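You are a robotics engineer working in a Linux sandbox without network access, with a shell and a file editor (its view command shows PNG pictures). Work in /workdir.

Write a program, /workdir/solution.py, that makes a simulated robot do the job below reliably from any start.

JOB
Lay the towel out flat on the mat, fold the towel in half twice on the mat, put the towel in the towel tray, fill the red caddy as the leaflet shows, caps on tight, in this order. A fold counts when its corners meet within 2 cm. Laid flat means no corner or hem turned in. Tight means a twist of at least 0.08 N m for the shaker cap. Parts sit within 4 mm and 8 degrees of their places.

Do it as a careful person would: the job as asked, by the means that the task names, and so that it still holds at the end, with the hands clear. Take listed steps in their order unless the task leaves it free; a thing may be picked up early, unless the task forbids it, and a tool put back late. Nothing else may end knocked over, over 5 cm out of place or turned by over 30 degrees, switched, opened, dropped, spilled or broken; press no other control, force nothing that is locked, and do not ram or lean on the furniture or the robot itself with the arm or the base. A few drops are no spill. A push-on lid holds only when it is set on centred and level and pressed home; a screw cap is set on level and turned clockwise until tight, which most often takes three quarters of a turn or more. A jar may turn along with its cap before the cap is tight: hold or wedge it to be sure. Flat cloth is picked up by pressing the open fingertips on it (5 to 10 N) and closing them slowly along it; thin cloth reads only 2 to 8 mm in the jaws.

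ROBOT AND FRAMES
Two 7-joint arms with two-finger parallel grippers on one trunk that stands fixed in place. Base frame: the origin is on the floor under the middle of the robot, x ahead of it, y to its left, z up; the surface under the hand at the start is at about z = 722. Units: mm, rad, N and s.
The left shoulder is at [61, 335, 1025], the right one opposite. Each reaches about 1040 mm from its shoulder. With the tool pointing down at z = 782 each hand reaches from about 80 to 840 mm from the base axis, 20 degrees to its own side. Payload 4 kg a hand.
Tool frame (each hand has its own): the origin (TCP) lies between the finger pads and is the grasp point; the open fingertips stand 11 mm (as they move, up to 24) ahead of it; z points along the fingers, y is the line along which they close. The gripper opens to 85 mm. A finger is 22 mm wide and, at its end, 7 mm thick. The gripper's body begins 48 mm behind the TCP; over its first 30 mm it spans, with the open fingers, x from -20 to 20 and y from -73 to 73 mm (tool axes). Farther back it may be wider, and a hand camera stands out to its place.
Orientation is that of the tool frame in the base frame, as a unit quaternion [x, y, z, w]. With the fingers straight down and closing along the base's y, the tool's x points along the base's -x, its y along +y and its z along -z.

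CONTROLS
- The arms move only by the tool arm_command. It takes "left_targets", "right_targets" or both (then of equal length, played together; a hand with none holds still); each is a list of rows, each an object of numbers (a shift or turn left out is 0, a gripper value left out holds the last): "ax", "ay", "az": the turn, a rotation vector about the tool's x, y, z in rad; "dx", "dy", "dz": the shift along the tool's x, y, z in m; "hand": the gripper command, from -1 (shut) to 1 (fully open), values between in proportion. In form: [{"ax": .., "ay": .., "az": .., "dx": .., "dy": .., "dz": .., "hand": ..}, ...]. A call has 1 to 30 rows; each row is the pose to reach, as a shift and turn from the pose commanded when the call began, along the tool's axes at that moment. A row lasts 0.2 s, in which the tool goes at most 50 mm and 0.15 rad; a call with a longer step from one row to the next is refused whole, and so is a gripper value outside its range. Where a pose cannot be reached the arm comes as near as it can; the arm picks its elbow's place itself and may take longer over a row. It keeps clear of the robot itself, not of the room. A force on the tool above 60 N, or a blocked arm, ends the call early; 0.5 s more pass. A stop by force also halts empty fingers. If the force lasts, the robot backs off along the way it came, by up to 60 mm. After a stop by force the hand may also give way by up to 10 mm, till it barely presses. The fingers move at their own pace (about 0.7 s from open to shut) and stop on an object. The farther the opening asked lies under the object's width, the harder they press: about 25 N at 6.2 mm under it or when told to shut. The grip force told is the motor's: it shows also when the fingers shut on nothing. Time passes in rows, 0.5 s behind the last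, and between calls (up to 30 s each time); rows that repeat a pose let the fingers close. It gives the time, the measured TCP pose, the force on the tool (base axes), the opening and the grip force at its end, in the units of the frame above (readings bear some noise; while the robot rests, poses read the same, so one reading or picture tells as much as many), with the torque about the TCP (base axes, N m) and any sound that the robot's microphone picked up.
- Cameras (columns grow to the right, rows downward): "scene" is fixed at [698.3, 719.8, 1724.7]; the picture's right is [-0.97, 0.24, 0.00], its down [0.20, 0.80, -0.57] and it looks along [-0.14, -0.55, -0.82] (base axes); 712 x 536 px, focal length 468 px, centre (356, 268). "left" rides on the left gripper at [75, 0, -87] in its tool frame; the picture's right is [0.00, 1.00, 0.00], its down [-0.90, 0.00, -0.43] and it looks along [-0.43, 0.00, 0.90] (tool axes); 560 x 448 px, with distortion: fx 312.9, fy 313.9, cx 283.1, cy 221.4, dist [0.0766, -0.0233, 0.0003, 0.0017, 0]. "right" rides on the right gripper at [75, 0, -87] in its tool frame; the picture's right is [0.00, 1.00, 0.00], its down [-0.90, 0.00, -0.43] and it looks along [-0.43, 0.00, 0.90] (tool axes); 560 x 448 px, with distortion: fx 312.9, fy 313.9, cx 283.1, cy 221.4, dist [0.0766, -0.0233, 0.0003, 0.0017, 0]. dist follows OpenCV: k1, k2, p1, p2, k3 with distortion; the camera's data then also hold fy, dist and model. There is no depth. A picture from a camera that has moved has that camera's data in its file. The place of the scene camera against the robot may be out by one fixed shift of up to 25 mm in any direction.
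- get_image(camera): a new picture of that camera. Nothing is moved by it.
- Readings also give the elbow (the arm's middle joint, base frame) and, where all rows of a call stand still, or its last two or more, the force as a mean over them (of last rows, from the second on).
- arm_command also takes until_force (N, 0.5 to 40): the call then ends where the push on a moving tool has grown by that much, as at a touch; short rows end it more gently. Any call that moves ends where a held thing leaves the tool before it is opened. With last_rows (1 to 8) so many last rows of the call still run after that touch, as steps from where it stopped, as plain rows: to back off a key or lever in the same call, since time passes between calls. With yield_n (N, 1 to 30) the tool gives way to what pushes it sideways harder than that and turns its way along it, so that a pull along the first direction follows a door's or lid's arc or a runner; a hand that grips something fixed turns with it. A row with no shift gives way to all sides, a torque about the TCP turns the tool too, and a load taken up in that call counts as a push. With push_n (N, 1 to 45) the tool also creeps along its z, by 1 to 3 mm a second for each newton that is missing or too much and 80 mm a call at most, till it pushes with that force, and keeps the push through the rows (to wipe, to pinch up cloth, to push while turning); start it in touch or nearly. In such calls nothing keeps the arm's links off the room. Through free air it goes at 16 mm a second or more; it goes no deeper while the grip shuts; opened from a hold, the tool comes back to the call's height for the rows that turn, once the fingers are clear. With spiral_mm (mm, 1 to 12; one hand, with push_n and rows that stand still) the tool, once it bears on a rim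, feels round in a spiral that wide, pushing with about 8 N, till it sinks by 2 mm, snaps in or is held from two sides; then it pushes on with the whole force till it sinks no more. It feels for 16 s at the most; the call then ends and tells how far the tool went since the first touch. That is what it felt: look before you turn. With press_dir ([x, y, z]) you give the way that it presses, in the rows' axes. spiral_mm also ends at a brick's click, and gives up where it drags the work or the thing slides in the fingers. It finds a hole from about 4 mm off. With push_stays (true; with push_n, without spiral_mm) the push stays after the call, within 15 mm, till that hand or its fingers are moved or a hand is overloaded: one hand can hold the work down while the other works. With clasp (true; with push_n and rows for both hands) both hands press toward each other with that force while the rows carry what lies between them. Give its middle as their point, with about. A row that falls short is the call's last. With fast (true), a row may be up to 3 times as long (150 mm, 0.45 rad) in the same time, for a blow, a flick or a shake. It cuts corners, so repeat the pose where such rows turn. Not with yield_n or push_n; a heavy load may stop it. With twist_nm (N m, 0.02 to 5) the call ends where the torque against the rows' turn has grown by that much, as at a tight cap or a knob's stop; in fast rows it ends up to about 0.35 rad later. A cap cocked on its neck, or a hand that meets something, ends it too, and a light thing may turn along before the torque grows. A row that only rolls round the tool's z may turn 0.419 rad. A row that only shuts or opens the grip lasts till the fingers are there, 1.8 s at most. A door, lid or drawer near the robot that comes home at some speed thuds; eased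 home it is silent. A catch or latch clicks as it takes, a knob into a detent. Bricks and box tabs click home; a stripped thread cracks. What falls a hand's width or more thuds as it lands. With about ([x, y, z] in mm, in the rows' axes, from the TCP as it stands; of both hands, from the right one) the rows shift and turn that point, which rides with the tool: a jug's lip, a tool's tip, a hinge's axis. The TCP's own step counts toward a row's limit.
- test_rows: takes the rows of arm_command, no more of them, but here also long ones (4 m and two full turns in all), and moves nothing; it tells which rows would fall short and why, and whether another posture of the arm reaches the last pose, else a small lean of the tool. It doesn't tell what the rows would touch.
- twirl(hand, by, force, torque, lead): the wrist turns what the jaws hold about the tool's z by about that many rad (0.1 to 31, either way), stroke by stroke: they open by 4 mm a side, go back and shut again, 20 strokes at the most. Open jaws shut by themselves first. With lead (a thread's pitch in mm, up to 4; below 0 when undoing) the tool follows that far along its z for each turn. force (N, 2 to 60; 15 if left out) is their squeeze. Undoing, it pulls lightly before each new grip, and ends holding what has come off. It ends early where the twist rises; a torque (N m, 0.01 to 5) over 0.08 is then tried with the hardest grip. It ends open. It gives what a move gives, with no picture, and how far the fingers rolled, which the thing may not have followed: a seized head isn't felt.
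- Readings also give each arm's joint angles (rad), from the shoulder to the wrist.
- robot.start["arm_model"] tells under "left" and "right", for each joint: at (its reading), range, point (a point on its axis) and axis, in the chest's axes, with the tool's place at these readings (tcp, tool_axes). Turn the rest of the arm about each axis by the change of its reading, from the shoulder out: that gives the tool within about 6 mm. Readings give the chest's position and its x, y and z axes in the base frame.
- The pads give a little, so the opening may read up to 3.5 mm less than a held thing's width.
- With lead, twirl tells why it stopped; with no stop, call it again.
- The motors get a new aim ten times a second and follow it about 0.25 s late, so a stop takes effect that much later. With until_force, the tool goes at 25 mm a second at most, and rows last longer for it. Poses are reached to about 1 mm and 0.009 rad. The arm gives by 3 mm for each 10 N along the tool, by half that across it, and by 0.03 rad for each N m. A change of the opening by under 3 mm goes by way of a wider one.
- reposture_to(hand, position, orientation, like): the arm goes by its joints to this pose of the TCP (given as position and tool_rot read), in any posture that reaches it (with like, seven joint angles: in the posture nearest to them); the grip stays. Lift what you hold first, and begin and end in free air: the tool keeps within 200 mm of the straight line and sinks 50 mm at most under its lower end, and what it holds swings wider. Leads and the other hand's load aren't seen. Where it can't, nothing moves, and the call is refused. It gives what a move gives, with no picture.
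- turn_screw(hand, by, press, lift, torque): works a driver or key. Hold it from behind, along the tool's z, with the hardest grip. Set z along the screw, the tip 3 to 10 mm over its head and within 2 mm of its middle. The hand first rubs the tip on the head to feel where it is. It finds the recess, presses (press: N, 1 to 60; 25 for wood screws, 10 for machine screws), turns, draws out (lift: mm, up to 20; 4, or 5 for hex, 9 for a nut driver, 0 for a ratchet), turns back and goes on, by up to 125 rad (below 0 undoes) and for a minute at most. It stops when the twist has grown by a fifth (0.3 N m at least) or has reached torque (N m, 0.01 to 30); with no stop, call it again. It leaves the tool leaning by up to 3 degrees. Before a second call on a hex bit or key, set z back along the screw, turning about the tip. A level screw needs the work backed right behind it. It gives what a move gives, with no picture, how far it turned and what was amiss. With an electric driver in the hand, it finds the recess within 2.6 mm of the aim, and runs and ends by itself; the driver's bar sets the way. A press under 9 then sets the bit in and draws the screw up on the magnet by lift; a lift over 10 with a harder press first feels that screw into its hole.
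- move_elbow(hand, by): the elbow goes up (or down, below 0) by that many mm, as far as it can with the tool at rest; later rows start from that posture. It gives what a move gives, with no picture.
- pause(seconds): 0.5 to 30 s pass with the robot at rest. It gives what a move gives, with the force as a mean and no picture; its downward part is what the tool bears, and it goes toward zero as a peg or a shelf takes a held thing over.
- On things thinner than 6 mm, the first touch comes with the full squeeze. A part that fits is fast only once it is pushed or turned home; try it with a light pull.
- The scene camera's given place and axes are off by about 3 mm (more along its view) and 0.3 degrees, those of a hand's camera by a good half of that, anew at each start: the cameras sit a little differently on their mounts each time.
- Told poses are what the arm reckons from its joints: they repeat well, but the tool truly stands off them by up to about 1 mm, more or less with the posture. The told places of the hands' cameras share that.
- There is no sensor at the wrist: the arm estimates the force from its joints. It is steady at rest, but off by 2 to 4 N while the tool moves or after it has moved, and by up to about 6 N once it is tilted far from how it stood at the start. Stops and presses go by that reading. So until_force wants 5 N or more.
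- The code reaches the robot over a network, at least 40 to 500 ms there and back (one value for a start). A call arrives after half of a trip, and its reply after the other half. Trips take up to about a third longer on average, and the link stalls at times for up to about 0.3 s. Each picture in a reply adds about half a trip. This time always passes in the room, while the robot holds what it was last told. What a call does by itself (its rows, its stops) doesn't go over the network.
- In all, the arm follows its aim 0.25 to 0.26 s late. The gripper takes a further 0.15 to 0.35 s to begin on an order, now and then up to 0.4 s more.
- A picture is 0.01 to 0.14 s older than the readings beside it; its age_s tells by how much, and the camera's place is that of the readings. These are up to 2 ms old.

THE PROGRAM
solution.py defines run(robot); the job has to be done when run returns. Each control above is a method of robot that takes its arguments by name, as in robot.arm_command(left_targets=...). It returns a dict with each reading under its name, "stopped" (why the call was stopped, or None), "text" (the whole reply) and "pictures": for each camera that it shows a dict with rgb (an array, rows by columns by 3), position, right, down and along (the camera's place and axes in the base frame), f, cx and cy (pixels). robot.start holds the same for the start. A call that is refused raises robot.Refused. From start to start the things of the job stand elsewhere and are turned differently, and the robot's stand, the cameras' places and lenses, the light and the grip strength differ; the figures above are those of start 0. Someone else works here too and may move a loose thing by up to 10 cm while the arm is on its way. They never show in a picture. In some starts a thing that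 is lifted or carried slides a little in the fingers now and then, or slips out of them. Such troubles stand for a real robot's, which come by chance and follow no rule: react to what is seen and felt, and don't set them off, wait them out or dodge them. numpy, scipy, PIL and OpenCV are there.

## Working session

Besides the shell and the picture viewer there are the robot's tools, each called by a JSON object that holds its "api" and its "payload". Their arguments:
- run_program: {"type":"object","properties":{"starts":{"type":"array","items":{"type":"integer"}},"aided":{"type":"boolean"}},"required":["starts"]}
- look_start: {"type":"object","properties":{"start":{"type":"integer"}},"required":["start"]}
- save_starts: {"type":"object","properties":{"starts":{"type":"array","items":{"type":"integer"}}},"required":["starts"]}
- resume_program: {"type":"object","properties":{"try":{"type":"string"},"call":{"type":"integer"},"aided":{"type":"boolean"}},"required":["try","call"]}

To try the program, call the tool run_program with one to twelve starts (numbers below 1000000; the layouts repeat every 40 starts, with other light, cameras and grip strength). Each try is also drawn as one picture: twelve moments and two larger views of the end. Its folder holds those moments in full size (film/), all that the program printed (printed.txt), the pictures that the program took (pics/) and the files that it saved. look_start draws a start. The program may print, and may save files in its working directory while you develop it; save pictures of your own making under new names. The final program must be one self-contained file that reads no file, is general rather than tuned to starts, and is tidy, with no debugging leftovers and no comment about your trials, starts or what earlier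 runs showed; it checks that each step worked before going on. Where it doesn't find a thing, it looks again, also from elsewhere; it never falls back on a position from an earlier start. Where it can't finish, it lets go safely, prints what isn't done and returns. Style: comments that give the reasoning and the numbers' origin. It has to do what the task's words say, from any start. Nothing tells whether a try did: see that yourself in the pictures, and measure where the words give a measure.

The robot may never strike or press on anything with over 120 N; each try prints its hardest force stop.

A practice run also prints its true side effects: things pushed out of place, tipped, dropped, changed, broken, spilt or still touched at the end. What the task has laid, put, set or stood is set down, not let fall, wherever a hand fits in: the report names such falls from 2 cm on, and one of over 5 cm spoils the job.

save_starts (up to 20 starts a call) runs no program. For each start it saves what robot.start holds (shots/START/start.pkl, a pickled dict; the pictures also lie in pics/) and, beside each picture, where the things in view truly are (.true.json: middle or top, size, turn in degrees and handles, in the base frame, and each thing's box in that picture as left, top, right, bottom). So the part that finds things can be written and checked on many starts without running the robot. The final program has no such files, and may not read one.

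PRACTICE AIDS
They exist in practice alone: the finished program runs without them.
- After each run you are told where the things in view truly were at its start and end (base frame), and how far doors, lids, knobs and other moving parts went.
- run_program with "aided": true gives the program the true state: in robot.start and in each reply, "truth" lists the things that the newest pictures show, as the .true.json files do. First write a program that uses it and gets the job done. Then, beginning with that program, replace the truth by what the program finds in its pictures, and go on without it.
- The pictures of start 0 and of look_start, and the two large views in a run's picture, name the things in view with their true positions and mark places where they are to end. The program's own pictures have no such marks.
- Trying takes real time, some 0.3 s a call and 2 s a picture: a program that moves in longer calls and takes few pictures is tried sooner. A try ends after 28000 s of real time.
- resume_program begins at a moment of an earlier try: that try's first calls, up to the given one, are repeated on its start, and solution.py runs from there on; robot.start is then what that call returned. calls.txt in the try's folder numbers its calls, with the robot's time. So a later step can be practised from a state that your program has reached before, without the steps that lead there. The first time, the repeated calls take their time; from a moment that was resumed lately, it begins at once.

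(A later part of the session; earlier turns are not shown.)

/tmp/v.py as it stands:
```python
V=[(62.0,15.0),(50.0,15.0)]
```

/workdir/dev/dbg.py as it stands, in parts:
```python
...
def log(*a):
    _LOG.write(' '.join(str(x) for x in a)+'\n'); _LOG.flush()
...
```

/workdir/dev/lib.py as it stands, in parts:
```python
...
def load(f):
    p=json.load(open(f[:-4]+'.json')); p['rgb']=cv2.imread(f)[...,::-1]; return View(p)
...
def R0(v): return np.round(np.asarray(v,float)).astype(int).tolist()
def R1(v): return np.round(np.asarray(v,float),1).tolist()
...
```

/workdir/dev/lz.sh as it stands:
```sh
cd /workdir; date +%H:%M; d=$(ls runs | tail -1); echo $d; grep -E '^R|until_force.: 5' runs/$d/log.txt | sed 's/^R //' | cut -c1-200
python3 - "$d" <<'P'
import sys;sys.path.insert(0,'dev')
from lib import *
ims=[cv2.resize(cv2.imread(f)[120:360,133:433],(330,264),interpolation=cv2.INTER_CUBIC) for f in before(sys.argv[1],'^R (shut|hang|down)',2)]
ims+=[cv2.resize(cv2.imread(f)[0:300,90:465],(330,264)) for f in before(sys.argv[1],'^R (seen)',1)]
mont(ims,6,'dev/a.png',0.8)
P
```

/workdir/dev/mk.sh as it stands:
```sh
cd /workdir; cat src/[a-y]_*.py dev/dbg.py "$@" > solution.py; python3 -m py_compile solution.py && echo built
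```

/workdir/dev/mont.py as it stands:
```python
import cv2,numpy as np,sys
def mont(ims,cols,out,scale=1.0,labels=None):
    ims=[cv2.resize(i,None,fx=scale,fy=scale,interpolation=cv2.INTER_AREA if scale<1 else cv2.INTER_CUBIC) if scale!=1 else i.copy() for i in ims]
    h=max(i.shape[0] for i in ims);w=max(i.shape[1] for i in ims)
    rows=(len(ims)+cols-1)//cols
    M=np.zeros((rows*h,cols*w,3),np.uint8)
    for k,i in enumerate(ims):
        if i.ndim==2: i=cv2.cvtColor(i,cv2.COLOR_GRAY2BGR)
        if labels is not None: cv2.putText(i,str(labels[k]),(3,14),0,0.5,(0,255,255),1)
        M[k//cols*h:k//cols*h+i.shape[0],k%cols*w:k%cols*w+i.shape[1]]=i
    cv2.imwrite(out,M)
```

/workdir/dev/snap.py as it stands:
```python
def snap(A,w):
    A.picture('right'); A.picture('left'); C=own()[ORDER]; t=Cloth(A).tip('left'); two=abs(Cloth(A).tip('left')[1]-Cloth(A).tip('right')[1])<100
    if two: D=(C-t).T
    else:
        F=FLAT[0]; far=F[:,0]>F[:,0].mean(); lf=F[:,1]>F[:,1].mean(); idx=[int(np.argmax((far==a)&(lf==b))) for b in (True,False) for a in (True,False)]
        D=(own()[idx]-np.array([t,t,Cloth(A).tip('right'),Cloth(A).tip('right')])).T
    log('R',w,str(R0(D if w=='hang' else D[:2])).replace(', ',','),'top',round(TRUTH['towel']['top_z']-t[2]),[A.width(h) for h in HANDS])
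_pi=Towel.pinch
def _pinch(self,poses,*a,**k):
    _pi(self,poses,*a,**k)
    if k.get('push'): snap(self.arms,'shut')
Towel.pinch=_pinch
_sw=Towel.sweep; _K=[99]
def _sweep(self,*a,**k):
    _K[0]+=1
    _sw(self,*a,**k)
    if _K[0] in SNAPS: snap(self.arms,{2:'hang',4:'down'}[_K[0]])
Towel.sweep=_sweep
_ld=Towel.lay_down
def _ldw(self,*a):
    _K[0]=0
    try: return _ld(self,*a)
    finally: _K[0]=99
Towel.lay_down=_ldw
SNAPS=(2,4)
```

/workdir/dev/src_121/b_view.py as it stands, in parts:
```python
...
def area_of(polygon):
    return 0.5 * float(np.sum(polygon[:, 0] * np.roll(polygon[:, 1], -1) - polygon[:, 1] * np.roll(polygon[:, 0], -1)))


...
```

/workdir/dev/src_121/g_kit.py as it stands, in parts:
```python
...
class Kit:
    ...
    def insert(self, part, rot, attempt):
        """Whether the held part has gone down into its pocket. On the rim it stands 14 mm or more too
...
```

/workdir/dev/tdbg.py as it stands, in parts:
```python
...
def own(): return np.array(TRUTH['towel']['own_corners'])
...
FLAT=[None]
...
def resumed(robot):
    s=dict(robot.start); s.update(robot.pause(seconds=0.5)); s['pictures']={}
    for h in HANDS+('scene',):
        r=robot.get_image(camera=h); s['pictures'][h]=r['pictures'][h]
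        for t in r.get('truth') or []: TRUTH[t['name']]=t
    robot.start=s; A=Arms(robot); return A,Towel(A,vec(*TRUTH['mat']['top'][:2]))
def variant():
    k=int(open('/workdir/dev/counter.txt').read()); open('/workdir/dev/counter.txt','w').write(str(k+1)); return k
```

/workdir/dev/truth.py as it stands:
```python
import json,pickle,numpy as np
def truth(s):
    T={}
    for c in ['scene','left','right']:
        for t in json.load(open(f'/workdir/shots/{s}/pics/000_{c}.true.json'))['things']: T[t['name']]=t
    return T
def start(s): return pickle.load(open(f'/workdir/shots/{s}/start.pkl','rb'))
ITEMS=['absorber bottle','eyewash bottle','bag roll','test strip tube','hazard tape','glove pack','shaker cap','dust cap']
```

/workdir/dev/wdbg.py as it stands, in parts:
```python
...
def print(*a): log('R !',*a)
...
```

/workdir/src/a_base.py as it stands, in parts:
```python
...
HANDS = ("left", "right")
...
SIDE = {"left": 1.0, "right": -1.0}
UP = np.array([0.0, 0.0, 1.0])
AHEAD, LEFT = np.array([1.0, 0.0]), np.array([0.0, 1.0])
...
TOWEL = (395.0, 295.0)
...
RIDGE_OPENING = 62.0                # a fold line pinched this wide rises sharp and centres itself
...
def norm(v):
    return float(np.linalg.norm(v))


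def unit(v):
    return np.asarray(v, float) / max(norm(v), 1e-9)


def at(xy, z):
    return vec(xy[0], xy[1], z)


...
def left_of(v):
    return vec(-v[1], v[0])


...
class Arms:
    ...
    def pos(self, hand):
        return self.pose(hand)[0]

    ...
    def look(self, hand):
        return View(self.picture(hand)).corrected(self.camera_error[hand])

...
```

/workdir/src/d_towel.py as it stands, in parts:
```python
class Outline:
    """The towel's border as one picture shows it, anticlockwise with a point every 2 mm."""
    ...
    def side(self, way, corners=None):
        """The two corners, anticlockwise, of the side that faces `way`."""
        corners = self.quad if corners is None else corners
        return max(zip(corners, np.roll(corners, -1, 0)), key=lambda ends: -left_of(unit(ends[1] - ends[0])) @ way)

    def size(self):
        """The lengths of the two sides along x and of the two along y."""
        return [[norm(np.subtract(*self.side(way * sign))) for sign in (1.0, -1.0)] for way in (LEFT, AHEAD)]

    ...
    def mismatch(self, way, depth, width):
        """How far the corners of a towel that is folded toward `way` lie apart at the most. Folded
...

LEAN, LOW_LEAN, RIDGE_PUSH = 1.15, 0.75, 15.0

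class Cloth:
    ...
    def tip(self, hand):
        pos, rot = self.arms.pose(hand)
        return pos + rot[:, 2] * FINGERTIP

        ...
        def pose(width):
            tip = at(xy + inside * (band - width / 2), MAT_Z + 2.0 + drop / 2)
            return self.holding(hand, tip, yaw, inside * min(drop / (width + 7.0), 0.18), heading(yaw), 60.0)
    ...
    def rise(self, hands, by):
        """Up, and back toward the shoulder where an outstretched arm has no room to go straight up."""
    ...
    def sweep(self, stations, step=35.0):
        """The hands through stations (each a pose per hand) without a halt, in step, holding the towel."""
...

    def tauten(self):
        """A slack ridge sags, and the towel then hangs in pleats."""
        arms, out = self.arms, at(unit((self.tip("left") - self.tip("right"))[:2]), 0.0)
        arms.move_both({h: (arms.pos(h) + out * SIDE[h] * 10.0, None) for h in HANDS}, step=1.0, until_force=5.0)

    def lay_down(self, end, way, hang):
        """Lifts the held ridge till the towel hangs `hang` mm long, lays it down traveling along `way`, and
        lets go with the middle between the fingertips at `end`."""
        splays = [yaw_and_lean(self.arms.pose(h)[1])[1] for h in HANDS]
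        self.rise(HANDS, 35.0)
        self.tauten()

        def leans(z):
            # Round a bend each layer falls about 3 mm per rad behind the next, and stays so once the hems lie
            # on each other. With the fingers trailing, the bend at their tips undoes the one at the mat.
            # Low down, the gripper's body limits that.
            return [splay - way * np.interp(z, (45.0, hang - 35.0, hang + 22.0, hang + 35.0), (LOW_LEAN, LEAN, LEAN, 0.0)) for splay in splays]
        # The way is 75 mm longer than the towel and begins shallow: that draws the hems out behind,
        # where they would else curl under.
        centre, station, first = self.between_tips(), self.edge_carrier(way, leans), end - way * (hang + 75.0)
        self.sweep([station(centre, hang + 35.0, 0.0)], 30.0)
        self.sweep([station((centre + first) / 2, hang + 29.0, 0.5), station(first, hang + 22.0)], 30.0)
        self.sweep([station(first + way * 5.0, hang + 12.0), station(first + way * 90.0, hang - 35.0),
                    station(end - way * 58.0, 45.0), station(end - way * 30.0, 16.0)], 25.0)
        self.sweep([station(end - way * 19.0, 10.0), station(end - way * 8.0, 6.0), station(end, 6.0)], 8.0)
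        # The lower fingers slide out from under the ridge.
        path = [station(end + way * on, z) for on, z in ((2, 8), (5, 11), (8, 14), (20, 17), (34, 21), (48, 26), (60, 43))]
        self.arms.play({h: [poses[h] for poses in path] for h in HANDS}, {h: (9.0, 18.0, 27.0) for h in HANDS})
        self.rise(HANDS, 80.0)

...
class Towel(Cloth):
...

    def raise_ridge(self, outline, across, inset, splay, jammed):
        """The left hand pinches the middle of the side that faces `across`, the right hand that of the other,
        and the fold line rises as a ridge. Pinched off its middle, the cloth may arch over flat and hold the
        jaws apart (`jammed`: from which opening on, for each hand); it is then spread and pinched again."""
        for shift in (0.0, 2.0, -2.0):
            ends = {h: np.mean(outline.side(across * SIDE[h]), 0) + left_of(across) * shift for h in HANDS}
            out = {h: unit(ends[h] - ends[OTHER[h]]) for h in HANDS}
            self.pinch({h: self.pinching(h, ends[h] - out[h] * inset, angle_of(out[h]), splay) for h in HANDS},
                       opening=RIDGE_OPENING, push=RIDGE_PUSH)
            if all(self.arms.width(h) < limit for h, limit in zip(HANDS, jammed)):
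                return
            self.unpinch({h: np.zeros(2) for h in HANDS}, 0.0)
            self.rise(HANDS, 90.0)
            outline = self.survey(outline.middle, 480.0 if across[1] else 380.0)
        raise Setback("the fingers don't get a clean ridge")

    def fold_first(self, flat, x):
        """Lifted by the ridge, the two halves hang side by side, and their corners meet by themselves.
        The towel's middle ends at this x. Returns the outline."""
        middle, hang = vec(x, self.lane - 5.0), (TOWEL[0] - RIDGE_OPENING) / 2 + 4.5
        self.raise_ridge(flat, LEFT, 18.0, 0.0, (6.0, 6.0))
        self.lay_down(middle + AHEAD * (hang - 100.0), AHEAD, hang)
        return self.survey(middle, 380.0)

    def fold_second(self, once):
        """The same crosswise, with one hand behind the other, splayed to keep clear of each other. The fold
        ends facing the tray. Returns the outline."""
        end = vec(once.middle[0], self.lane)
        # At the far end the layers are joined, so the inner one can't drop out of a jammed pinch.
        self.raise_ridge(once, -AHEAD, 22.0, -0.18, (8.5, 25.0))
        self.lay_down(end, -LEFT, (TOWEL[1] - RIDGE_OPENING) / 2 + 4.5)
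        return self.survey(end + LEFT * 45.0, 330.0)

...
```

View /workdir/dev/a.png

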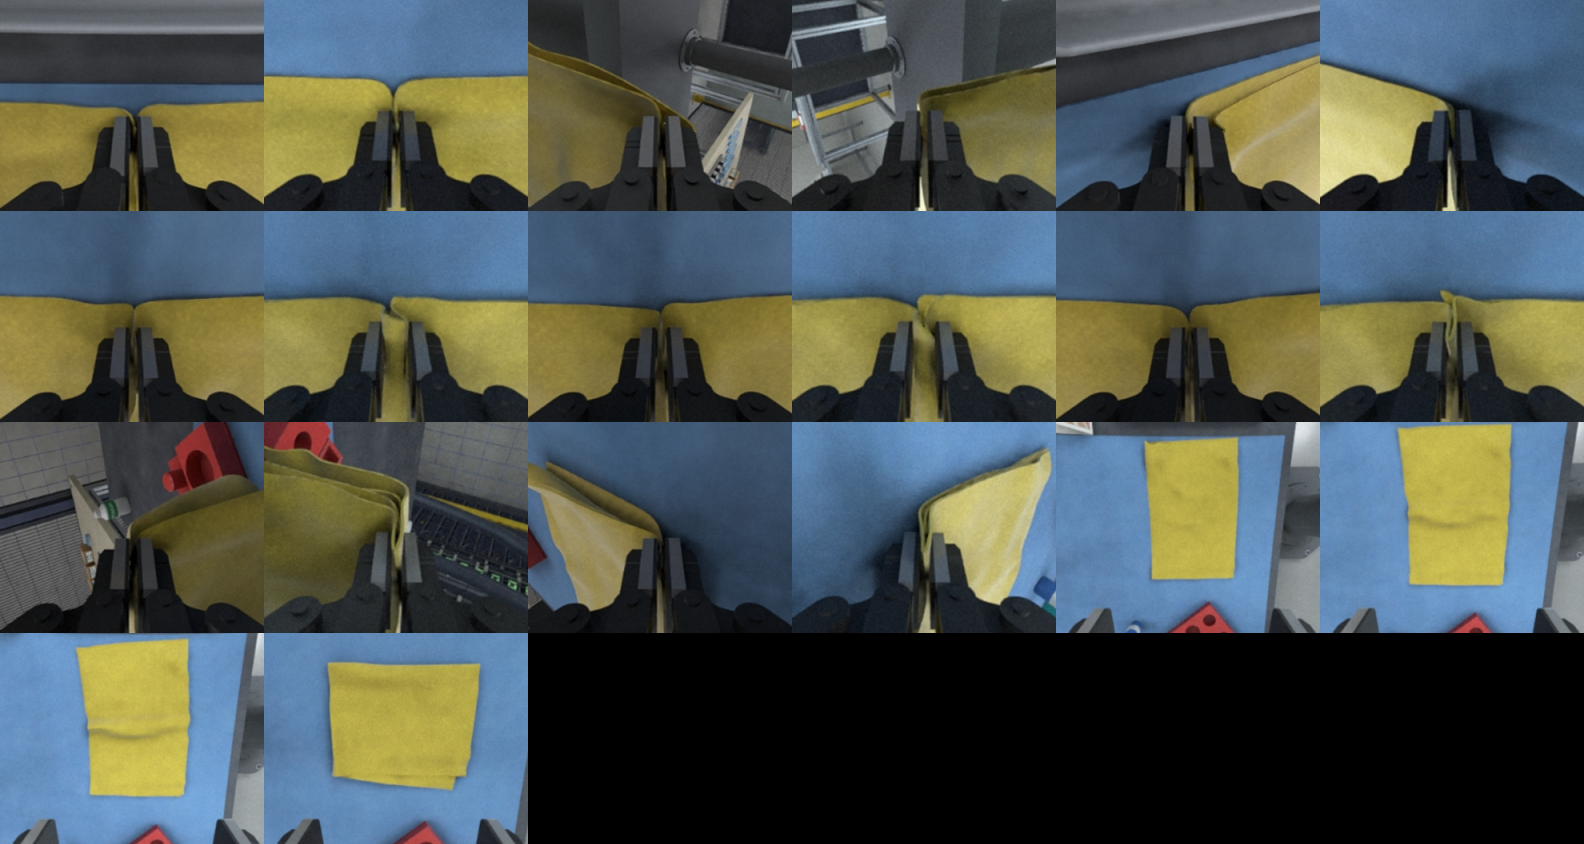

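```bash
cd /workdir; python3 - <<'P'
import sys;sys.path.insert(0,'dev')
from lib import *
def mk(P):
    o=Outline.__new__(Outline); o.points=np.array(P); o.middle=o.points.mean(0); o.area=area_of(o.points); return o
print('fold2 near side: mid error in y of quad / marks vs top layer, (bottom-top mid)')
for r in sorted(glob.glob('runs/1[0-2][0-9]_*/outl.json')):
    for d in json.load(open(r)):
        if d['distance']!=380: continue
        C=np.array(d['own'])[d['order']]; o=mk(d['points'])
        if not 270<norm(C[0]-C[3])<300 or max(norm(C[0]-C[1]),norm(C[2]-C[3]))>16: continue
        top=(C[0,1]+C[3,1])/2; bot=(C[1,1]+C[2,1])/2
        q=np.mean(o.side(-AHEAD),0)[1]; m=np.mean(o.side(-AHEAD,o.points[o.marks]),0)[1]
        P=o.points; a,b=o.side(-AHEAD); u=unit(b-a); deep=(P-a)@left_of(u); s=(deep>10)&(deep<40); al=(P[s]-(a+b)/2)@u
        e=((a+b)/2+u*(np.median(al[al>0])+np.median(al[al<0]))/2)[1]
        print(r[5:16],d['n'],R1([q-top,m-top,e-top]),R1(bot-top),R0(np.ravel(o.size())))
P
```

```text
fold2 near side: mid error in y of quad / marks vs top layer, (bottom-top mid)
108_start43 48 [-1.1, -1.6, -1.1] 1.0 [196, 199, 294, 297]
108_start55 34 [2.5, 3.6, 2.7] -3.0 [198, 198, 292, 297]
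120_start11 5 [-0.2, -2.0, -0.4] -1.0 [199, 197, 294, 294]
121_start12 55 [-2.1, -1.4, -1.7] -1.0 [196, 199, 292, 297]
121_start15 35 [1.0, 2.4, 1.7] 2.5 [198, 184, 288, 296]
121_start15 75 [-2.4, -0.9, -2.8] -5.0 [199, 197, 293, 296]
121_start15 98 [3.0, 0.0, 3.2] 4.5 [196, 198, 293, 297]
121_start2/ 48 [5.4, 0.8, 4.2] 5.5 [200, 196, 294, 298]
121_start24 31 [1.7, 0.5, 1.4] -1.5 [198, 198, 295, 295]
121_start27 74 [-7.8, -7.8, -7.0] -8.0 [200, 196, 292, 300]
121_start32 61 [-2.2, -0.8, -2.2] -1.0 [198, 200, 293, 298]
121_start5/ 34 [-4.5, -4.6, -4.4] -6.0 [197, 197, 292, 300]
121_start8/ 40 [3.3, -1.6, 2.8] 8.0 [197, 197, 291, 300]
122_start14 7 [1.5, -3.5, 0.6] 8.0 [202, 176, 286, 301]
125_start14 10 [-3.9, -4.4, -3.4] 0.5 [195, 193, 289, 294]
125_start14 14 [-2.9, -3.5, -2.8] 1.0 [194, 196, 284, 290]
125_start14 18 [-2.2, -3.5, -2.6] 1.5 [195, 196, 271, 288]
```

```bash
cd /workdir; python3 - <<'P'
s=open('src/d_towel.py').read()
def rep(a,b):
    global s
    assert s.count(a)==1,(s.count(a),a); s=s.replace(a,b)
a=s.index("    def tauten("); b=s.index("    def lay_down(")
s=s[:a]+s[b:]
rep('''        self.rise(HANDS, 35.0)
        self.tauten()
''','''        # The hands creep toward each other as they pinch, and a slack ridge would sag.
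        out = at(unit((self.tip("left") - self.tip("right"))[:2]), 0.0)
        self.sweep([{h: (self.arms.pos(h) + out * SIDE[h] * TAUT + UP * 30.0, self.arms.pose(h)[1]) for h in HANDS}], 15.0)
''')
rep("LEAN, LOW_LEAN, RIDGE_PUSH = 1.15, 0.75, 15.0","LEAN, LOW_LEAN, TAUT = 1.15, 0.75, 2.0\nOPEN1, PUSH1, OPEN2, PUSH2 = 50.0, 15.0, 62.0, 12.0")
rep("def raise_ridge(self, outline, across, inset, splay, jammed):","def raise_ridge(self, outline, across, inset, splay, jammed, **how):")
rep(''' for h in HANDS},
                       opening=RIDGE_OPENING, push=RIDGE_PUSH)''',''' for h in HANDS}, **how)''')
rep("(TOWEL[0] - RIDGE_OPENING) / 2 + 4.5","(TOWEL[0] - OPEN1) / 2 + 4.5")
rep("(TOWEL[1] - RIDGE_OPENING) / 2 + 4.5","(TOWEL[1] - OPEN2) / 2 + 4.5")
rep("(6.0, 6.0))","(6.0, 6.0), opening=OPEN1, push=PUSH1)")
rep("(8.5, 25.0))","(8.5, 25.0), opening=OPEN2, push=PUSH2)")
open('src/d_towel.py','w').write(s)
P
cat > dev/e56.py <<'P'
def body(robot):
    global OPEN1,PUSH1
    OPEN1,PUSH1=V[variant()]
    A,T=resumed(robot); FLAT[0]=own(); o=Outline(A.look('left')); log('R variant',OPEN1,PUSH1)
    o=T.fold_first(o,max(T.mat[0]-90,520)); o.mismatch(AHEAD,199.0,296.0)
P
echo 0 > dev/counter.txt; echo "V=[(50.0,15.0),(43.0,15.0)]" > /tmp/v.py; bash dev/mk.sh dev/tdbg.py dev/snap.py dev/e56.py /tmp/v.py
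```

```text
built
```

{"api": "resume_program", "payload": {"try": "121_start14", "call": 153, "aided": true}}

```text
start 14: the program ran to its end; ended at 317 s after 28 calls; force stops 0; side effects: none; picture: runs/126_start14/film.png
truly, at the start (base frame, mm): towel middle [747.0, 207.0, 740.0], its own corners [[707.0, 252.0, 723.0], [811.0, 253.0, 731.0], [778.0, 194.0, 752.0], [642.0, 101.0, 723.0]], 27% lying open; mat top [600.0, 105.0, 722.0], turned -90.0 degrees; tray top [510.0, -290.0, 724.0], turned -90.0 degrees; spill kit caddy middle [508.0, 307.0, 738.0], turned -141.0 degrees; absorber bottle middle [627.0, 465.0, 757.0], turned 61.0 degrees; eyewash bottle middle [379.0, 590.0, 757.0], turned -78.0 degrees; bag roll middle [663.0, 271.0, 757.0], turned 88.0 degrees; test strip tube middle [369.0, 405.0, 750.0], turned 119.0 degrees; hazard tape middle [855.0, 511.0, 729.0], turned 47.0 degrees; glove pack middle [807.0, 383.0, 751.0], turned 74.0 degrees; shaker cap middle [686.0, 383.0, 727.0], turned -13.0 degrees; dust cap middle [678.0, 568.0, 730.0], turned 23.0 degrees
truly, at the end (base frame, mm): towel middle [513.0, 12.0, 724.0], its own corners [[417.0, 155.0, 724.0], [416.0, -134.0, 724.0], [419.0, -137.0, 723.0], [419.0, 156.0, 723.0]], 51% lying open; mat top [600.0, 105.0, 722.0], turned -90.0 degrees; tray top [510.0, -290.0, 724.0], turned -90.0 degrees; spill kit caddy middle [508.0, 307.0, 738.0], turned -141.0 degrees; absorber bottle middle [627.0, 465.0, 757.0], turned 61.0 degrees; eyewash bottle middle [379.0, 590.0, 757.0], turned -78.0 degrees; bag roll middle [663.0, 271.0, 757.0], turned 88.0 degrees; test strip tube middle [369.0, 405.0, 750.0], turned 119.0 degrees; hazard tape middle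 [855.0, 511.0, 729.0], turned 47.0 degrees; glove pack middle [807.0, 383.0, 751.0], turned 74.0 degrees; shaker cap middle [686.0, 383.0, 727.0], turned -13.0 degrees; dust cap middle [678.0, 568.0, 730.0], turned 23.0 degrees; towel tray middle [510.0, -290.0, 735.0], turned -90.0 degrees; lockout padlock middle [440.0, -643.0, 755.0], turned -8.0 degrees; pocket lamp middle [523.0, -658.0, 753.0], turned -90.0 degrees
```

```bash
cd /workdir; bash dev/lz.sh; cp dev/a.png dev/b.png
```

```text
10:26
126_start14
variant 50.0 15.0
shut [[176,-179,180,-178],[27,21,-15,-20]] top 17 [2.4, 3.2]
hang [[7,-3,3,-1],[17,16,-14,-11],[-183,-184,-184,-184]] top 16 [2.4, 2.8]
down [[-178,-182,-174,-181],[17,16,-16,-12]] top 12 [2.4, 2.8]
seen 380 [195, 197, 298, 292] pairs [2, 1] [3, -3]
mis 5 [199, 296]
```

{"api": "resume_program", "payload": {"try": "121_start14", "call": 153, "aided": true}}

```text
start 14: the program ran to its end; ended at 312 s after 28 calls; force stops 0; side effects: none; picture: runs/127_start14/film.png
truly, at the start (base frame, mm): towel middle [747.0, 207.0, 740.0], its own corners [[707.0, 252.0, 723.0], [811.0, 253.0, 731.0], [778.0, 194.0, 752.0], [642.0, 101.0, 723.0]], 27% lying open; mat top [600.0, 105.0, 722.0], turned -90.0 degrees; tray top [510.0, -290.0, 724.0], turned -90.0 degrees; spill kit caddy middle [508.0, 307.0, 738.0], turned -141.0 degrees; absorber bottle middle [627.0, 465.0, 757.0], turned 61.0 degrees; eyewash bottle middle [379.0, 590.0, 757.0], turned -78.0 degrees; bag roll middle [663.0, 271.0, 757.0], turned 88.0 degrees; test strip tube middle [369.0, 405.0, 750.0], turned 119.0 degrees; hazard tape middle [855.0, 511.0, 729.0], turned 47.0 degrees; glove pack middle [807.0, 383.0, 751.0], turned 74.0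 degrees; shaker cap middle [686.0, 383.0, 727.0], turned -13.0 degrees; dust cap middle [678.0, 568.0, 730.0], turned 23.0 degrees
truly, at the end (base frame, mm): towel middle [520.0, 10.0, 724.0], its own corners [[423.0, 153.0, 725.0], [428.0, -138.0, 725.0], [425.0, -140.0, 723.0], [424.0, 155.0, 723.0]], 52% lying open; mat top [600.0, 105.0, 722.0], turned -90.0 degrees; tray top [510.0, -290.0, 724.0], turned -90.0 degrees; spill kit caddy middle [508.0, 307.0, 738.0], turned -141.0 degrees; absorber bottle middle [627.0, 465.0, 757.0], turned 61.0 degrees; eyewash bottle middle [379.0, 590.0, 757.0], turned -78.0 degrees; bag roll middle [663.0, 271.0, 757.0], turned 88.0 degrees; test strip tube middle [369.0, 405.0, 750.0], turned 119.0 degrees; hazard tape middle [855.0, 511.0, 729.0], turned 47.0 degrees; glove pack middle [807.0, 383.0, 751.0], turned 74.0 degrees; shaker cap middle [686.0, 383.0, 727.0], turned -13.0 degrees; dust cap middle [678.0, 568.0, 730.0], turned 23.0 degrees; towel tray middle [510.0, -290.0, 735.0], turned -90.0 degrees; lockout padlock middle [440.0, -643.0, 755.0], turned -8.0 degrees; pocket lamp middle [523.0, -658.0, 753.0], turned -90.0 degrees
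```

```bash
cd /workdir; bash dev/lz.sh; python3 -c "
import cv2,numpy as np
cv2.imwrite('dev/a.png',np.vstack([cv2.imread('dev/b.png'),cv2.imread('dev/a.png')]))"
```

```text
10:28
127_start14
variant 43.0 15.0
shut [[176,-180,179,-178],[27,21,-14,-19]] top 16 [2.4, 2.4]
hang [[6,-2,5,1],[16,16,-13,-10],[-183,-184,-184,-184]] top 16 [2.4, 2.4]
down [[-180,-180,-181,-178],[20,18,-14,-12]] top 14 [2.4, 2.4]
seen 380 [195, 196, 298, 292] pairs [1, 2] [-3, -2]
mis 7 [199, 296]
```

View /workdir/dev/a.png

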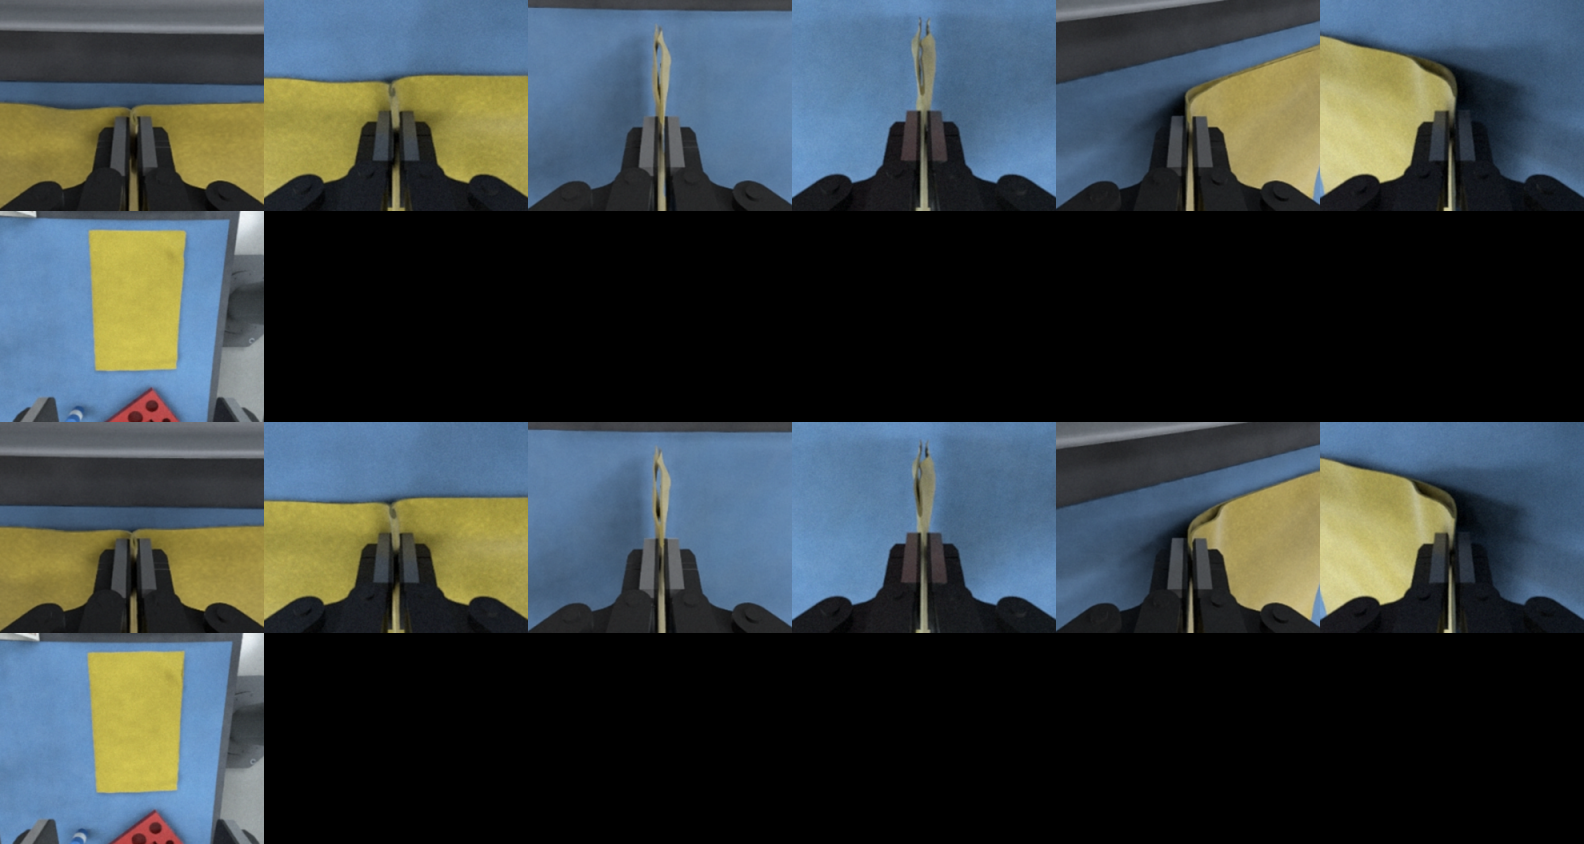

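```bash
cd /workdir; sed -i 's/OPEN1, PUSH1, OPEN2, PUSH2 = 50.0, 15.0, 62.0, 12.0/OPEN1, PUSH1, OPEN2, PUSH2 = 44.0, 15.0, 62.0, 12.0/' src/d_towel.py
sed -i "s/{2:'hang',4:'down'}/{2:'hang',5:'down'}/; s/SNAPS=(2,4)/SNAPS=(2,5)/" dev/snap.py
cat > dev/e56.py <<'P'
def body(robot):
    global OPEN2,PUSH2,SNAPS
    OPEN2,PUSH2=V[variant()]
    A,T=resumed(robot); FLAT[0]=own(); o=Outline(A.look('left')); log('R variant',OPEN2,PUSH2); SNAPS=()
    o=T.fold_first(o,max(T.mat[0]-90,520)); o.mismatch(AHEAD,199.0,296.0); SNAPS=(2,5)
    o=T.fold_second(o); o.mismatch(-LEFT,148.0,200.0)
P
echo 0 > dev/counter.txt; echo "V=[(44.0,18.0),(50.0,15.0)]" > /tmp/v.py; bash dev/mk.sh dev/tdbg.py dev/snap.py dev/e56.py /tmp/v.py
```

```text
built
```

{"api": "resume_program", "payload": {"try": "121_start14", "call": 153, "aided": true}}

```text
start 14: the program ran to its end; ended at 347 s after 43 calls; force stops 0; side effects: none; picture: runs/128_start14/film.png
truly, at the start (base frame, mm): towel middle [747.0, 207.0, 740.0], its own corners [[707.0, 252.0, 723.0], [811.0, 253.0, 731.0], [778.0, 194.0, 752.0], [642.0, 101.0, 723.0]], 27% lying open; mat top [600.0, 105.0, 722.0], turned -90.0 degrees; tray top [510.0, -290.0, 724.0], turned -90.0 degrees; spill kit caddy middle [508.0, 307.0, 738.0], turned -141.0 degrees; absorber bottle middle [627.0, 465.0, 757.0], turned 61.0 degrees; eyewash bottle middle [379.0, 590.0, 757.0], turned -78.0 degrees; bag roll middle [663.0, 271.0, 757.0], turned 88.0 degrees; test strip tube middle [369.0, 405.0, 750.0], turned 119.0 degrees; hazard tape middle [855.0, 511.0, 729.0], turned 47.0 degrees; glove pack middle [807.0, 383.0, 751.0], turned 74.0 degrees; shaker cap middle [686.0, 383.0, 727.0], turned -13.0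 degrees; dust cap middle [678.0, 568.0, 730.0], turned 23.0 degrees
truly, at the end (base frame, mm): towel middle [519.0, 80.0, 727.0], its own corners [[418.0, 137.0, 730.0], [421.0, 141.0, 723.0], [425.0, 153.0, 725.0], [433.0, 158.0, 723.0]], 27% lying open; mat top [600.0, 105.0, 722.0], turned -90.0 degrees; tray top [510.0, -290.0, 724.0], turned -90.0 degrees; spill kit caddy middle [508.0, 307.0, 738.0], turned -141.0 degrees; absorber bottle middle [627.0, 465.0, 757.0], turned 61.0 degrees; eyewash bottle middle [379.0, 590.0, 757.0], turned -78.0 degrees; bag roll middle [663.0, 271.0, 757.0], turned 88.0 degrees; test strip tube middle [369.0, 405.0, 750.0], turned 119.0 degrees; hazard tape middle [855.0, 511.0, 729.0], turned 47.0 degrees; glove pack middle [807.0, 383.0, 751.0], turned 74.0 degrees; shaker cap middle [686.0, 383.0, 727.0], turned -13.0 degrees; dust cap middle [678.0, 568.0, 730.0], turned 23.0 degrees; towel tray middle [510.0, -290.0, 735.0], turned -90.0 degrees; lockout padlock middle [440.0, -643.0, 755.0], turned -8.0 degrees; pocket lamp middle [523.0, -658.0, 753.0], turned -90.0 degrees
```

```bash
cd /workdir; bash dev/lz.sh
```

```text
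10:31
128_start14
variant 44.0 18.0
shut [[176,-180,179,-179],[27,21,-16,-20]] top 17 [2.4, 2.4]
seen 380 [195, 196, 298, 292] pairs [1, 2] [0, -1]
mis 7 [199, 296]
shut [[-20,-21,-29,-34],[-127,-129,127,116]] top 19 [3.6, 8.0]
hang [[-29,-28,-24,-26],[-12,-1,3,3],[-122,-138,-136,-127]] top 14 [3.2, 2.4]
down [[-25,-21,-12,-28],[130,142,147,126]] top 22 [2.8, 2.4]
seen 330 [204, 199, 156, 163] 27 [[-3,-6],[1,6],[9,11],[-6,-10]] dz 7 top 23
mis 25 [148, 200]
```

View /workdir/dev/a.png

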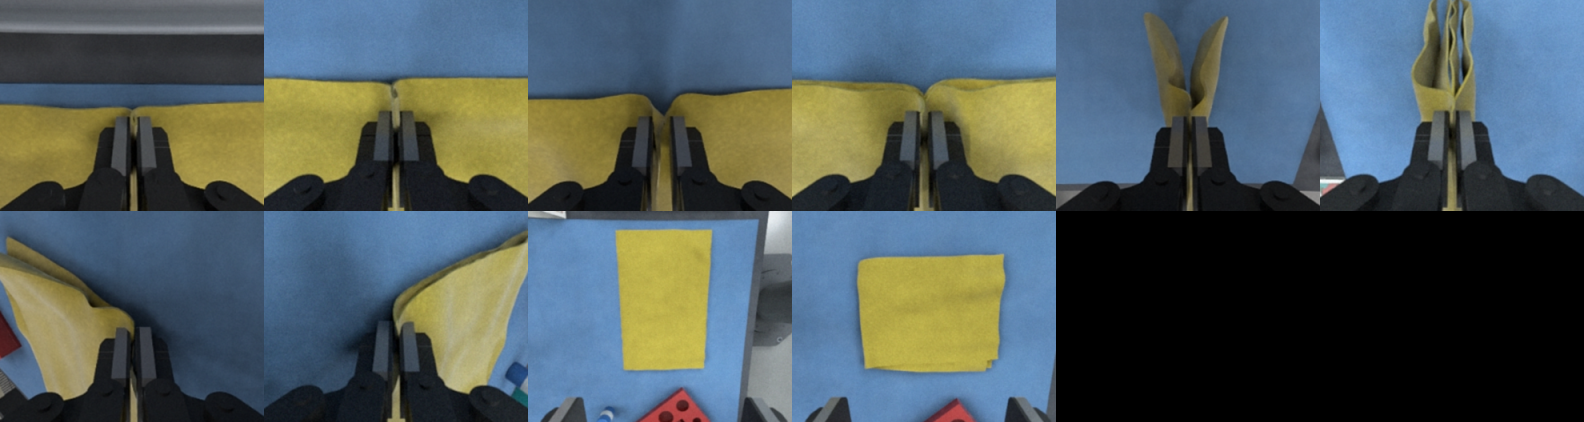

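```bash
cd /workdir; echo 0 > dev/counter.txt; echo "V=[(62.0,10.0)]" > /tmp/v.py; bash dev/mk.sh dev/tdbg.py dev/snap.py dev/e56.py /tmp/v.py
```

```text
built
```

{"api": "resume_program", "payload": {"try": "121_start14", "call": 153, "aided": true}}

```text
start 14: the program ran to its end; ended at 401 s after 67 calls; force stops 0; side effects: none; picture: runs/129_start14/film.png
truly, at the start (base frame, mm): towel middle [747.0, 207.0, 740.0], its own corners [[707.0, 252.0, 723.0], [811.0, 253.0, 731.0], [778.0, 194.0, 752.0], [642.0, 101.0, 723.0]], 27% lying open; mat top [600.0, 105.0, 722.0], turned -90.0 degrees; tray top [510.0, -290.0, 724.0], turned -90.0 degrees; spill kit caddy middle [508.0, 307.0, 738.0], turned -141.0 degrees; absorber bottle middle [627.0, 465.0, 757.0], turned 61.0 degrees; eyewash bottle middle [379.0, 590.0, 757.0], turned -78.0 degrees; bag roll middle [663.0, 271.0, 757.0], turned 88.0 degrees; test strip tube middle [369.0, 405.0, 750.0], turned 119.0 degrees; hazard tape middle [855.0, 511.0, 729.0], turned 47.0 degrees; glove pack middle [807.0, 383.0, 751.0], turned 74.0 degrees; shaker cap middle [686.0, 383.0, 727.0], turned -13.0 degrees; dust cap middle [678.0, 568.0, 730.0], turned 23.0 degrees
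truly, at the end (base frame, mm): towel middle [511.0, 57.0, 727.0], its own corners [[389.0, 75.0, 723.0], [427.0, 126.0, 723.0], [425.0, 131.0, 725.0], [424.0, 149.0, 723.0]], 30% lying open; mat top [600.0, 105.0, 722.0], turned -90.0 degrees; tray top [510.0, -290.0, 724.0], turned -90.0 degrees; spill kit caddy middle [508.0, 307.0, 738.0], turned -141.0 degrees; absorber bottle middle [627.0, 465.0, 757.0], turned 61.0 degrees; eyewash bottle middle [379.0, 590.0, 757.0], turned -78.0 degrees; bag roll middle [663.0, 271.0, 757.0], turned 88.0 degrees; test strip tube middle [369.0, 405.0, 750.0], turned 119.0 degrees; hazard tape middle [855.0, 511.0, 729.0], turned 47.0 degrees; glove pack middle [807.0, 383.0, 751.0], turned 74.0 degrees; shaker cap middle [686.0, 383.0, 727.0], turned -13.0 degrees; dust cap middle [678.0, 568.0, 730.0], turned 23.0 degrees; towel tray middle [510.0, -290.0, 735.0], turned -90.0 degrees; lockout padlock middle [440.0, -643.0, 755.0], turned -8.0 degrees; pocket lamp middle [523.0, -658.0, 753.0], turned -90.0 degrees
```

```bash
cd /workdir; bash dev/lz.sh
```

```text
10:36
129_start14
variant 62.0 10.0
shut [[176,-179,180,-177],[27,19,-14,-21]] top 17 [2.4, 2.4]
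seen 380 [195, 196, 298, 292] pairs [1, 1] [-1, -2]
mis 6 [199, 296]
shut [[-19,-20,-25,-26],[-119,-121,126,124]] top 23 [10.8, 10.8]
seen 380 [195, 197, 287, 286] pairs [1, 2] [-2, -2]
shut [[-18,-19,-23,-24],[-114,-116,127,123]] top 25 [10.4, 8.4]
seen 380 [193, 198, 274, 284] pairs [2, 5] [-1, -2]
shut [[-16,-17,-19,-33],[-117,-119,126,99]] top 27 [4.0, 7.2]
hang [[-17,-17,-19,-40],[-12,-10,15,0],[-116,-120,-135,-75]] top 30 [4.0, 4.8]
down [[-15,-19,-19,-53],[113,118,137,61]] top 25 [4.4, 4.4]
seen 330 [195, 213, 159, 180] 82 [[11,6],[9,11],[8,29],[-27,-45]] dz 2 top 33
mis 55 [148, 200]
```

View /workdir/dev/a.png

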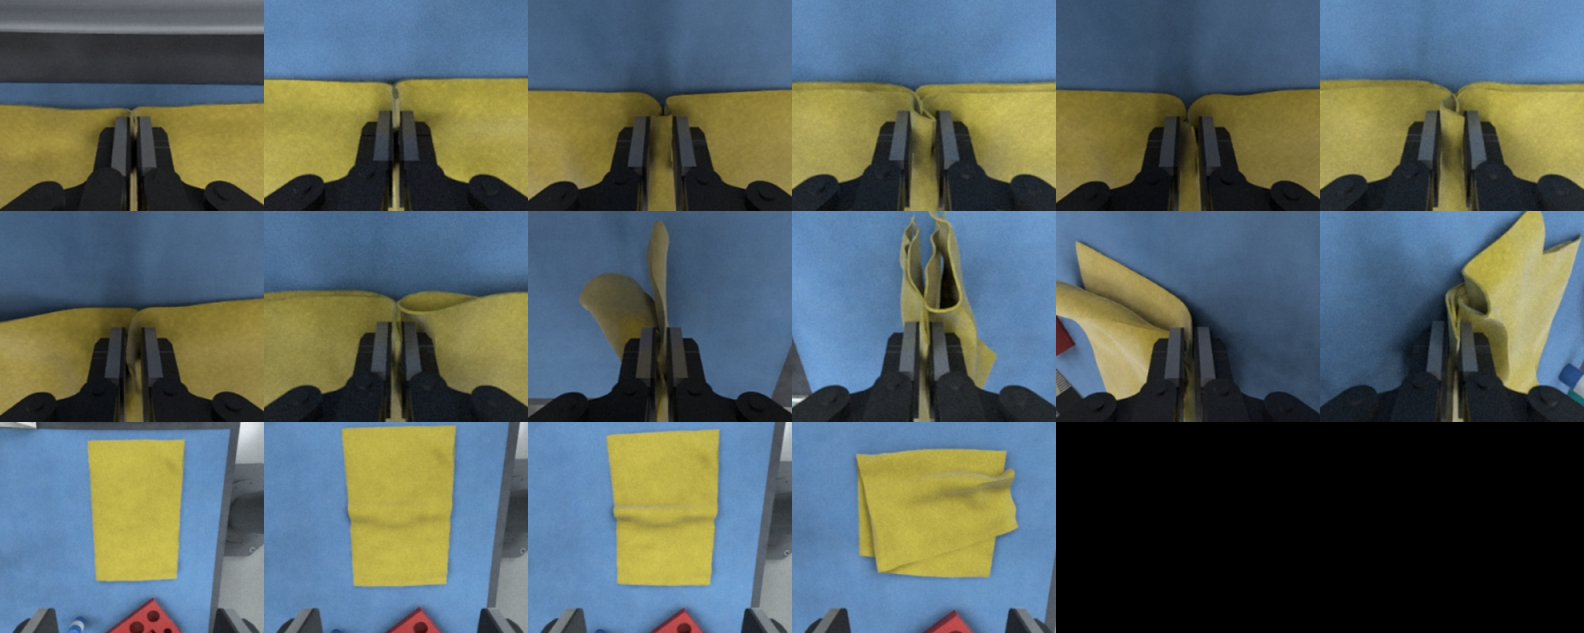

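```bash
cd /workdir; grep -A8 "raise_ridge Outline \[-1" runs/129_start14/log.txt | cut -c1-200 | head -12; grep -B3 "seen 380" runs/129_start14/log.txt | cut -c1-200 | head -8; for r in 121_start12 121_start15 121_start2 121_start24 121_start27 121_start32 121_start5 121_start8; do grep -A5 "> pinch_both" runs/$r/log.txt | grep "push_n" | cut -c1-150; done; grep -n "def calibrate" -A32 src/g_kit.py; grep -n "def corrected" -A12 src/b_view.py
```

```text
> raise_ridge Outline [-1.0, -0.0] 22.0 -0.18 [8.5, 25.0]
  [316|75] n13 l [429,6,804]>[428,6,804] w62.4 F[0,0,1] r [608,9,804]>[611,8,804] w62.4 F[1,-1,-2]  
  [319|76] n10 l [438,6,760]>[438,6,759] w62.4 F[1,-1,1] r [598,9,760]>[598,9,759] w62.4 F[1,-1,-1] {'until_force': 14.0} 
  [320|78] n3 l [439,6,745]>[439,6,745] w62.4 F[0,-1,1] r [598,9,745]>[598,8,745] w62.4 F[1,-1,-1]  
  [326|95] n12 l [438,6,745]>[440,5,750] w10.8 F[2,0,10] r [598,9,745]>[600,11,749] w10.8 F[1,0,10] {'push_n': 10.0} 
  pic 7 right T [[419,129,724],[426,-114,725],[425,-116,723],[420,131,723]] 0.43 749.0
  pic 8 left T [[419,129,724],[426,-114,725],[425,-116,723],[420,131,723]] 0.43 749.0
R shut [[-19,-20,-25,-26],[-119,-121,126,124]] top 23 [10.8, 10.8]
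  [330|109] n11 l [440,5,750]>[438,6,746] w54.8 F[0,0,2] r [600,11,749]>[599,10,745] w54.4 F[2,0,5] {'push_n': 5.0} 
  pic 5 left T [[419,155,724],[421,-136,725],[420,-138,723],[420,156,723]] 0.5 733.0
  [313|72] n2 l [519,66,1145]>[518,65,1145] w85.2 F[0,-1,0] r [430,-368,1080]>[430,-367,1081] w85.2 F[3,-3,-3]  
  pic 6 left T [[419,155,724],[421,-136,725],[420,-138,723],[420,156,723]] 0.5 733.0
R seen 380 [195, 196, 298, 292] pairs [1, 1] [-1, -2]
--
  pic 9 left T [[420,151,724],[423,-132,725],[421,-134,723],[421,153,723]] 0.49 736.0
  [336|115] n2 l [521,71,1075]>[521,71,1074] w85.2 F[0,-1,-1] r [430,-368,1080]>[430,-366,1080] w84.8 F[2,-2,-2]  
  pic 10 left T [[420,151,724],[423,-132,725],[421,-134,723],[421,153,723]] 0.49 736.0
  [409|789] n10 l [476,-95,750]>[479,-98,751] w4.0 F[-1,-3,9] r [638,-93,750]>[639,-92,749] w3.6 F[0,1,10] {'push_n': 9.0} 
  [554|1288] n10 l [436,-90,750]>[440,-91,750] w4.4 F[1,2,10] r [599,-89,749]>[600,-89,749] w4.4 F[1,-1,9] {'push_n': 9.0} 
  [830|1901] n10 l [435,-91,750]>[437,-93,750] w4.0 F[0,1,10] r [596,-86,749]>[596,-84,749] w3.6 F[-1,1,9] {'push_n': 9.0} 
  [500|989] n10 l [431,-95,750]>[435,-97,750] w4.0 F[1,-2,10] r [594,-94,750]>[594,-93,750] w3.6 F[0,-2,9] {'push_n': 9.0} 
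  [267|540] n10 l [432,-91,750]>[435,-92,750] w4.8 F[0,0,9] r [595,-90,749]>[596,-90,749] w4.3 F[0,-1,9] {'push_n': 9.0} 
  [503|1019] n10 l [433,-49,750]>[434,-51,750] w9.2 F[0,-1,9] r [595,-43,750]>[597,-42,749] w4.4 F[0,-1,10] {'push_n': 9.0} 
  [447|928] n10 l [472,8,750]>[474,7,750] w4.0 F[0,0,9] r [635,8,750]>[636,9,749] w4.4 F[2,-2,9] {'push_n': 9.0} 
  [301|603] n10 l [436,-94,750]>[438,-96,750] w4.4 F[0,1,9] r [597,-92,750]>[598,-90,749] w4.4 F[-1,-1,8] {'push_n': 9.0} 
  [326|674] n10 l [433,-94,750]>[436,-97,749] w4.8 F[0,-2,9] r [594,-93,750]>[595,-91,748] w4.0 F[-1,3,9] {'push_n': 9.0} 
99:    def calibrate(self):
100-        """The camera sits 1 to 4 mm off its told place, which is more than the pockets forgive."""
101-        arms, views = self.arms, []
102-        middle = self.caddy[0] + UP * CADDY_TOP
103-        for side, distance, row in ((-1.45, 270.0, 130.0), (0.0, 190.0, 130.0), (0.0, 290.0, 210.0), (1.45, 270.0, 130.0)):
104-            rot = tool(angle_of(middle - self.kin.shoulder) + side)
105-            pos = self.overhead(middle, distance, rot, (row, row))
106-            if self.kin.reaches(pos, rot):
107-                arms.travel({"left": (pos, rot)}, {"left": FULL_OPEN})
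108-                views.append(View(arms.picture("left")))
109-        pose = find_caddy(views[:1], self.filled) or self.caddy
110-        pose, share, error = fit_caddy(views, pose, self.filled, calibrate=True)
111-        if share < 0.75 or len(views) < 3:
112-            return False
113-        self.caddy, arms.camera_error["left"] = pose, error
114-        return True
115-
116-    def look_at_caddy(self, rot):
117-        """Fits the caddy anew, also with a part in the hand. Returns how far it has moved."""
118-        arms, before = self.arms, self.caddy
119-        for distance in (290.0, 430.0):
120-            pos = self.overhead(before[0] + UP * CADDY_TOP, distance, rot, (100.0, 110.0))
121-            arms.travel({"left": (pos, rot) if self.kin.reaches(pos, rot) else arms.look_pose("left", before[0], distance, row=100.0)})
122-            view = arms.look("left")
123-            view.last_row = 195.0 if self.held else view.last_row
124-            pose, share, _ = fit_caddy([view], before, self.filled)
125-            pose = pose if share > 0.6 else find_caddy([view], self.filled)
126-            if pose:
127-                self.caddy = pose
128-                return norm(pose[0] - before[0]) + 100.0 * norm(rotvec_of(pose[1] @ before[1].T))
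129-        raise Setback("the caddy isn't where it was")
130-
131-    def seated(self, part):
18:    def corrected(self, error):
19-        """The same picture with the camera shifted (mm) and turned (mm at 300 mm) in its own axes."""
20-        view = copy.copy(self)
21-        view.origin, view.axes = self.origin + error[:3] @ self.axes, turn(error[3:] / 300.0) @ self.axes
22-        return view
23-
24-    def project(self, points):
25-        """Pixels of base-frame points; points behind the camera land far outside the picture."""
26-        local = (np.asarray(points, float) - self.origin) @ self.axes.T
27-        depth = np.maximum(local[..., 2], 1e-3)
28-        x, y = np.clip(local[..., 0] / depth, -1.6, 1.6), np.clip(local[..., 1] / depth, -1.6, 1.6)
29-        k1, k2, p1, p2, k3 = self.dist
30-        r2 = x * x + y * y
```

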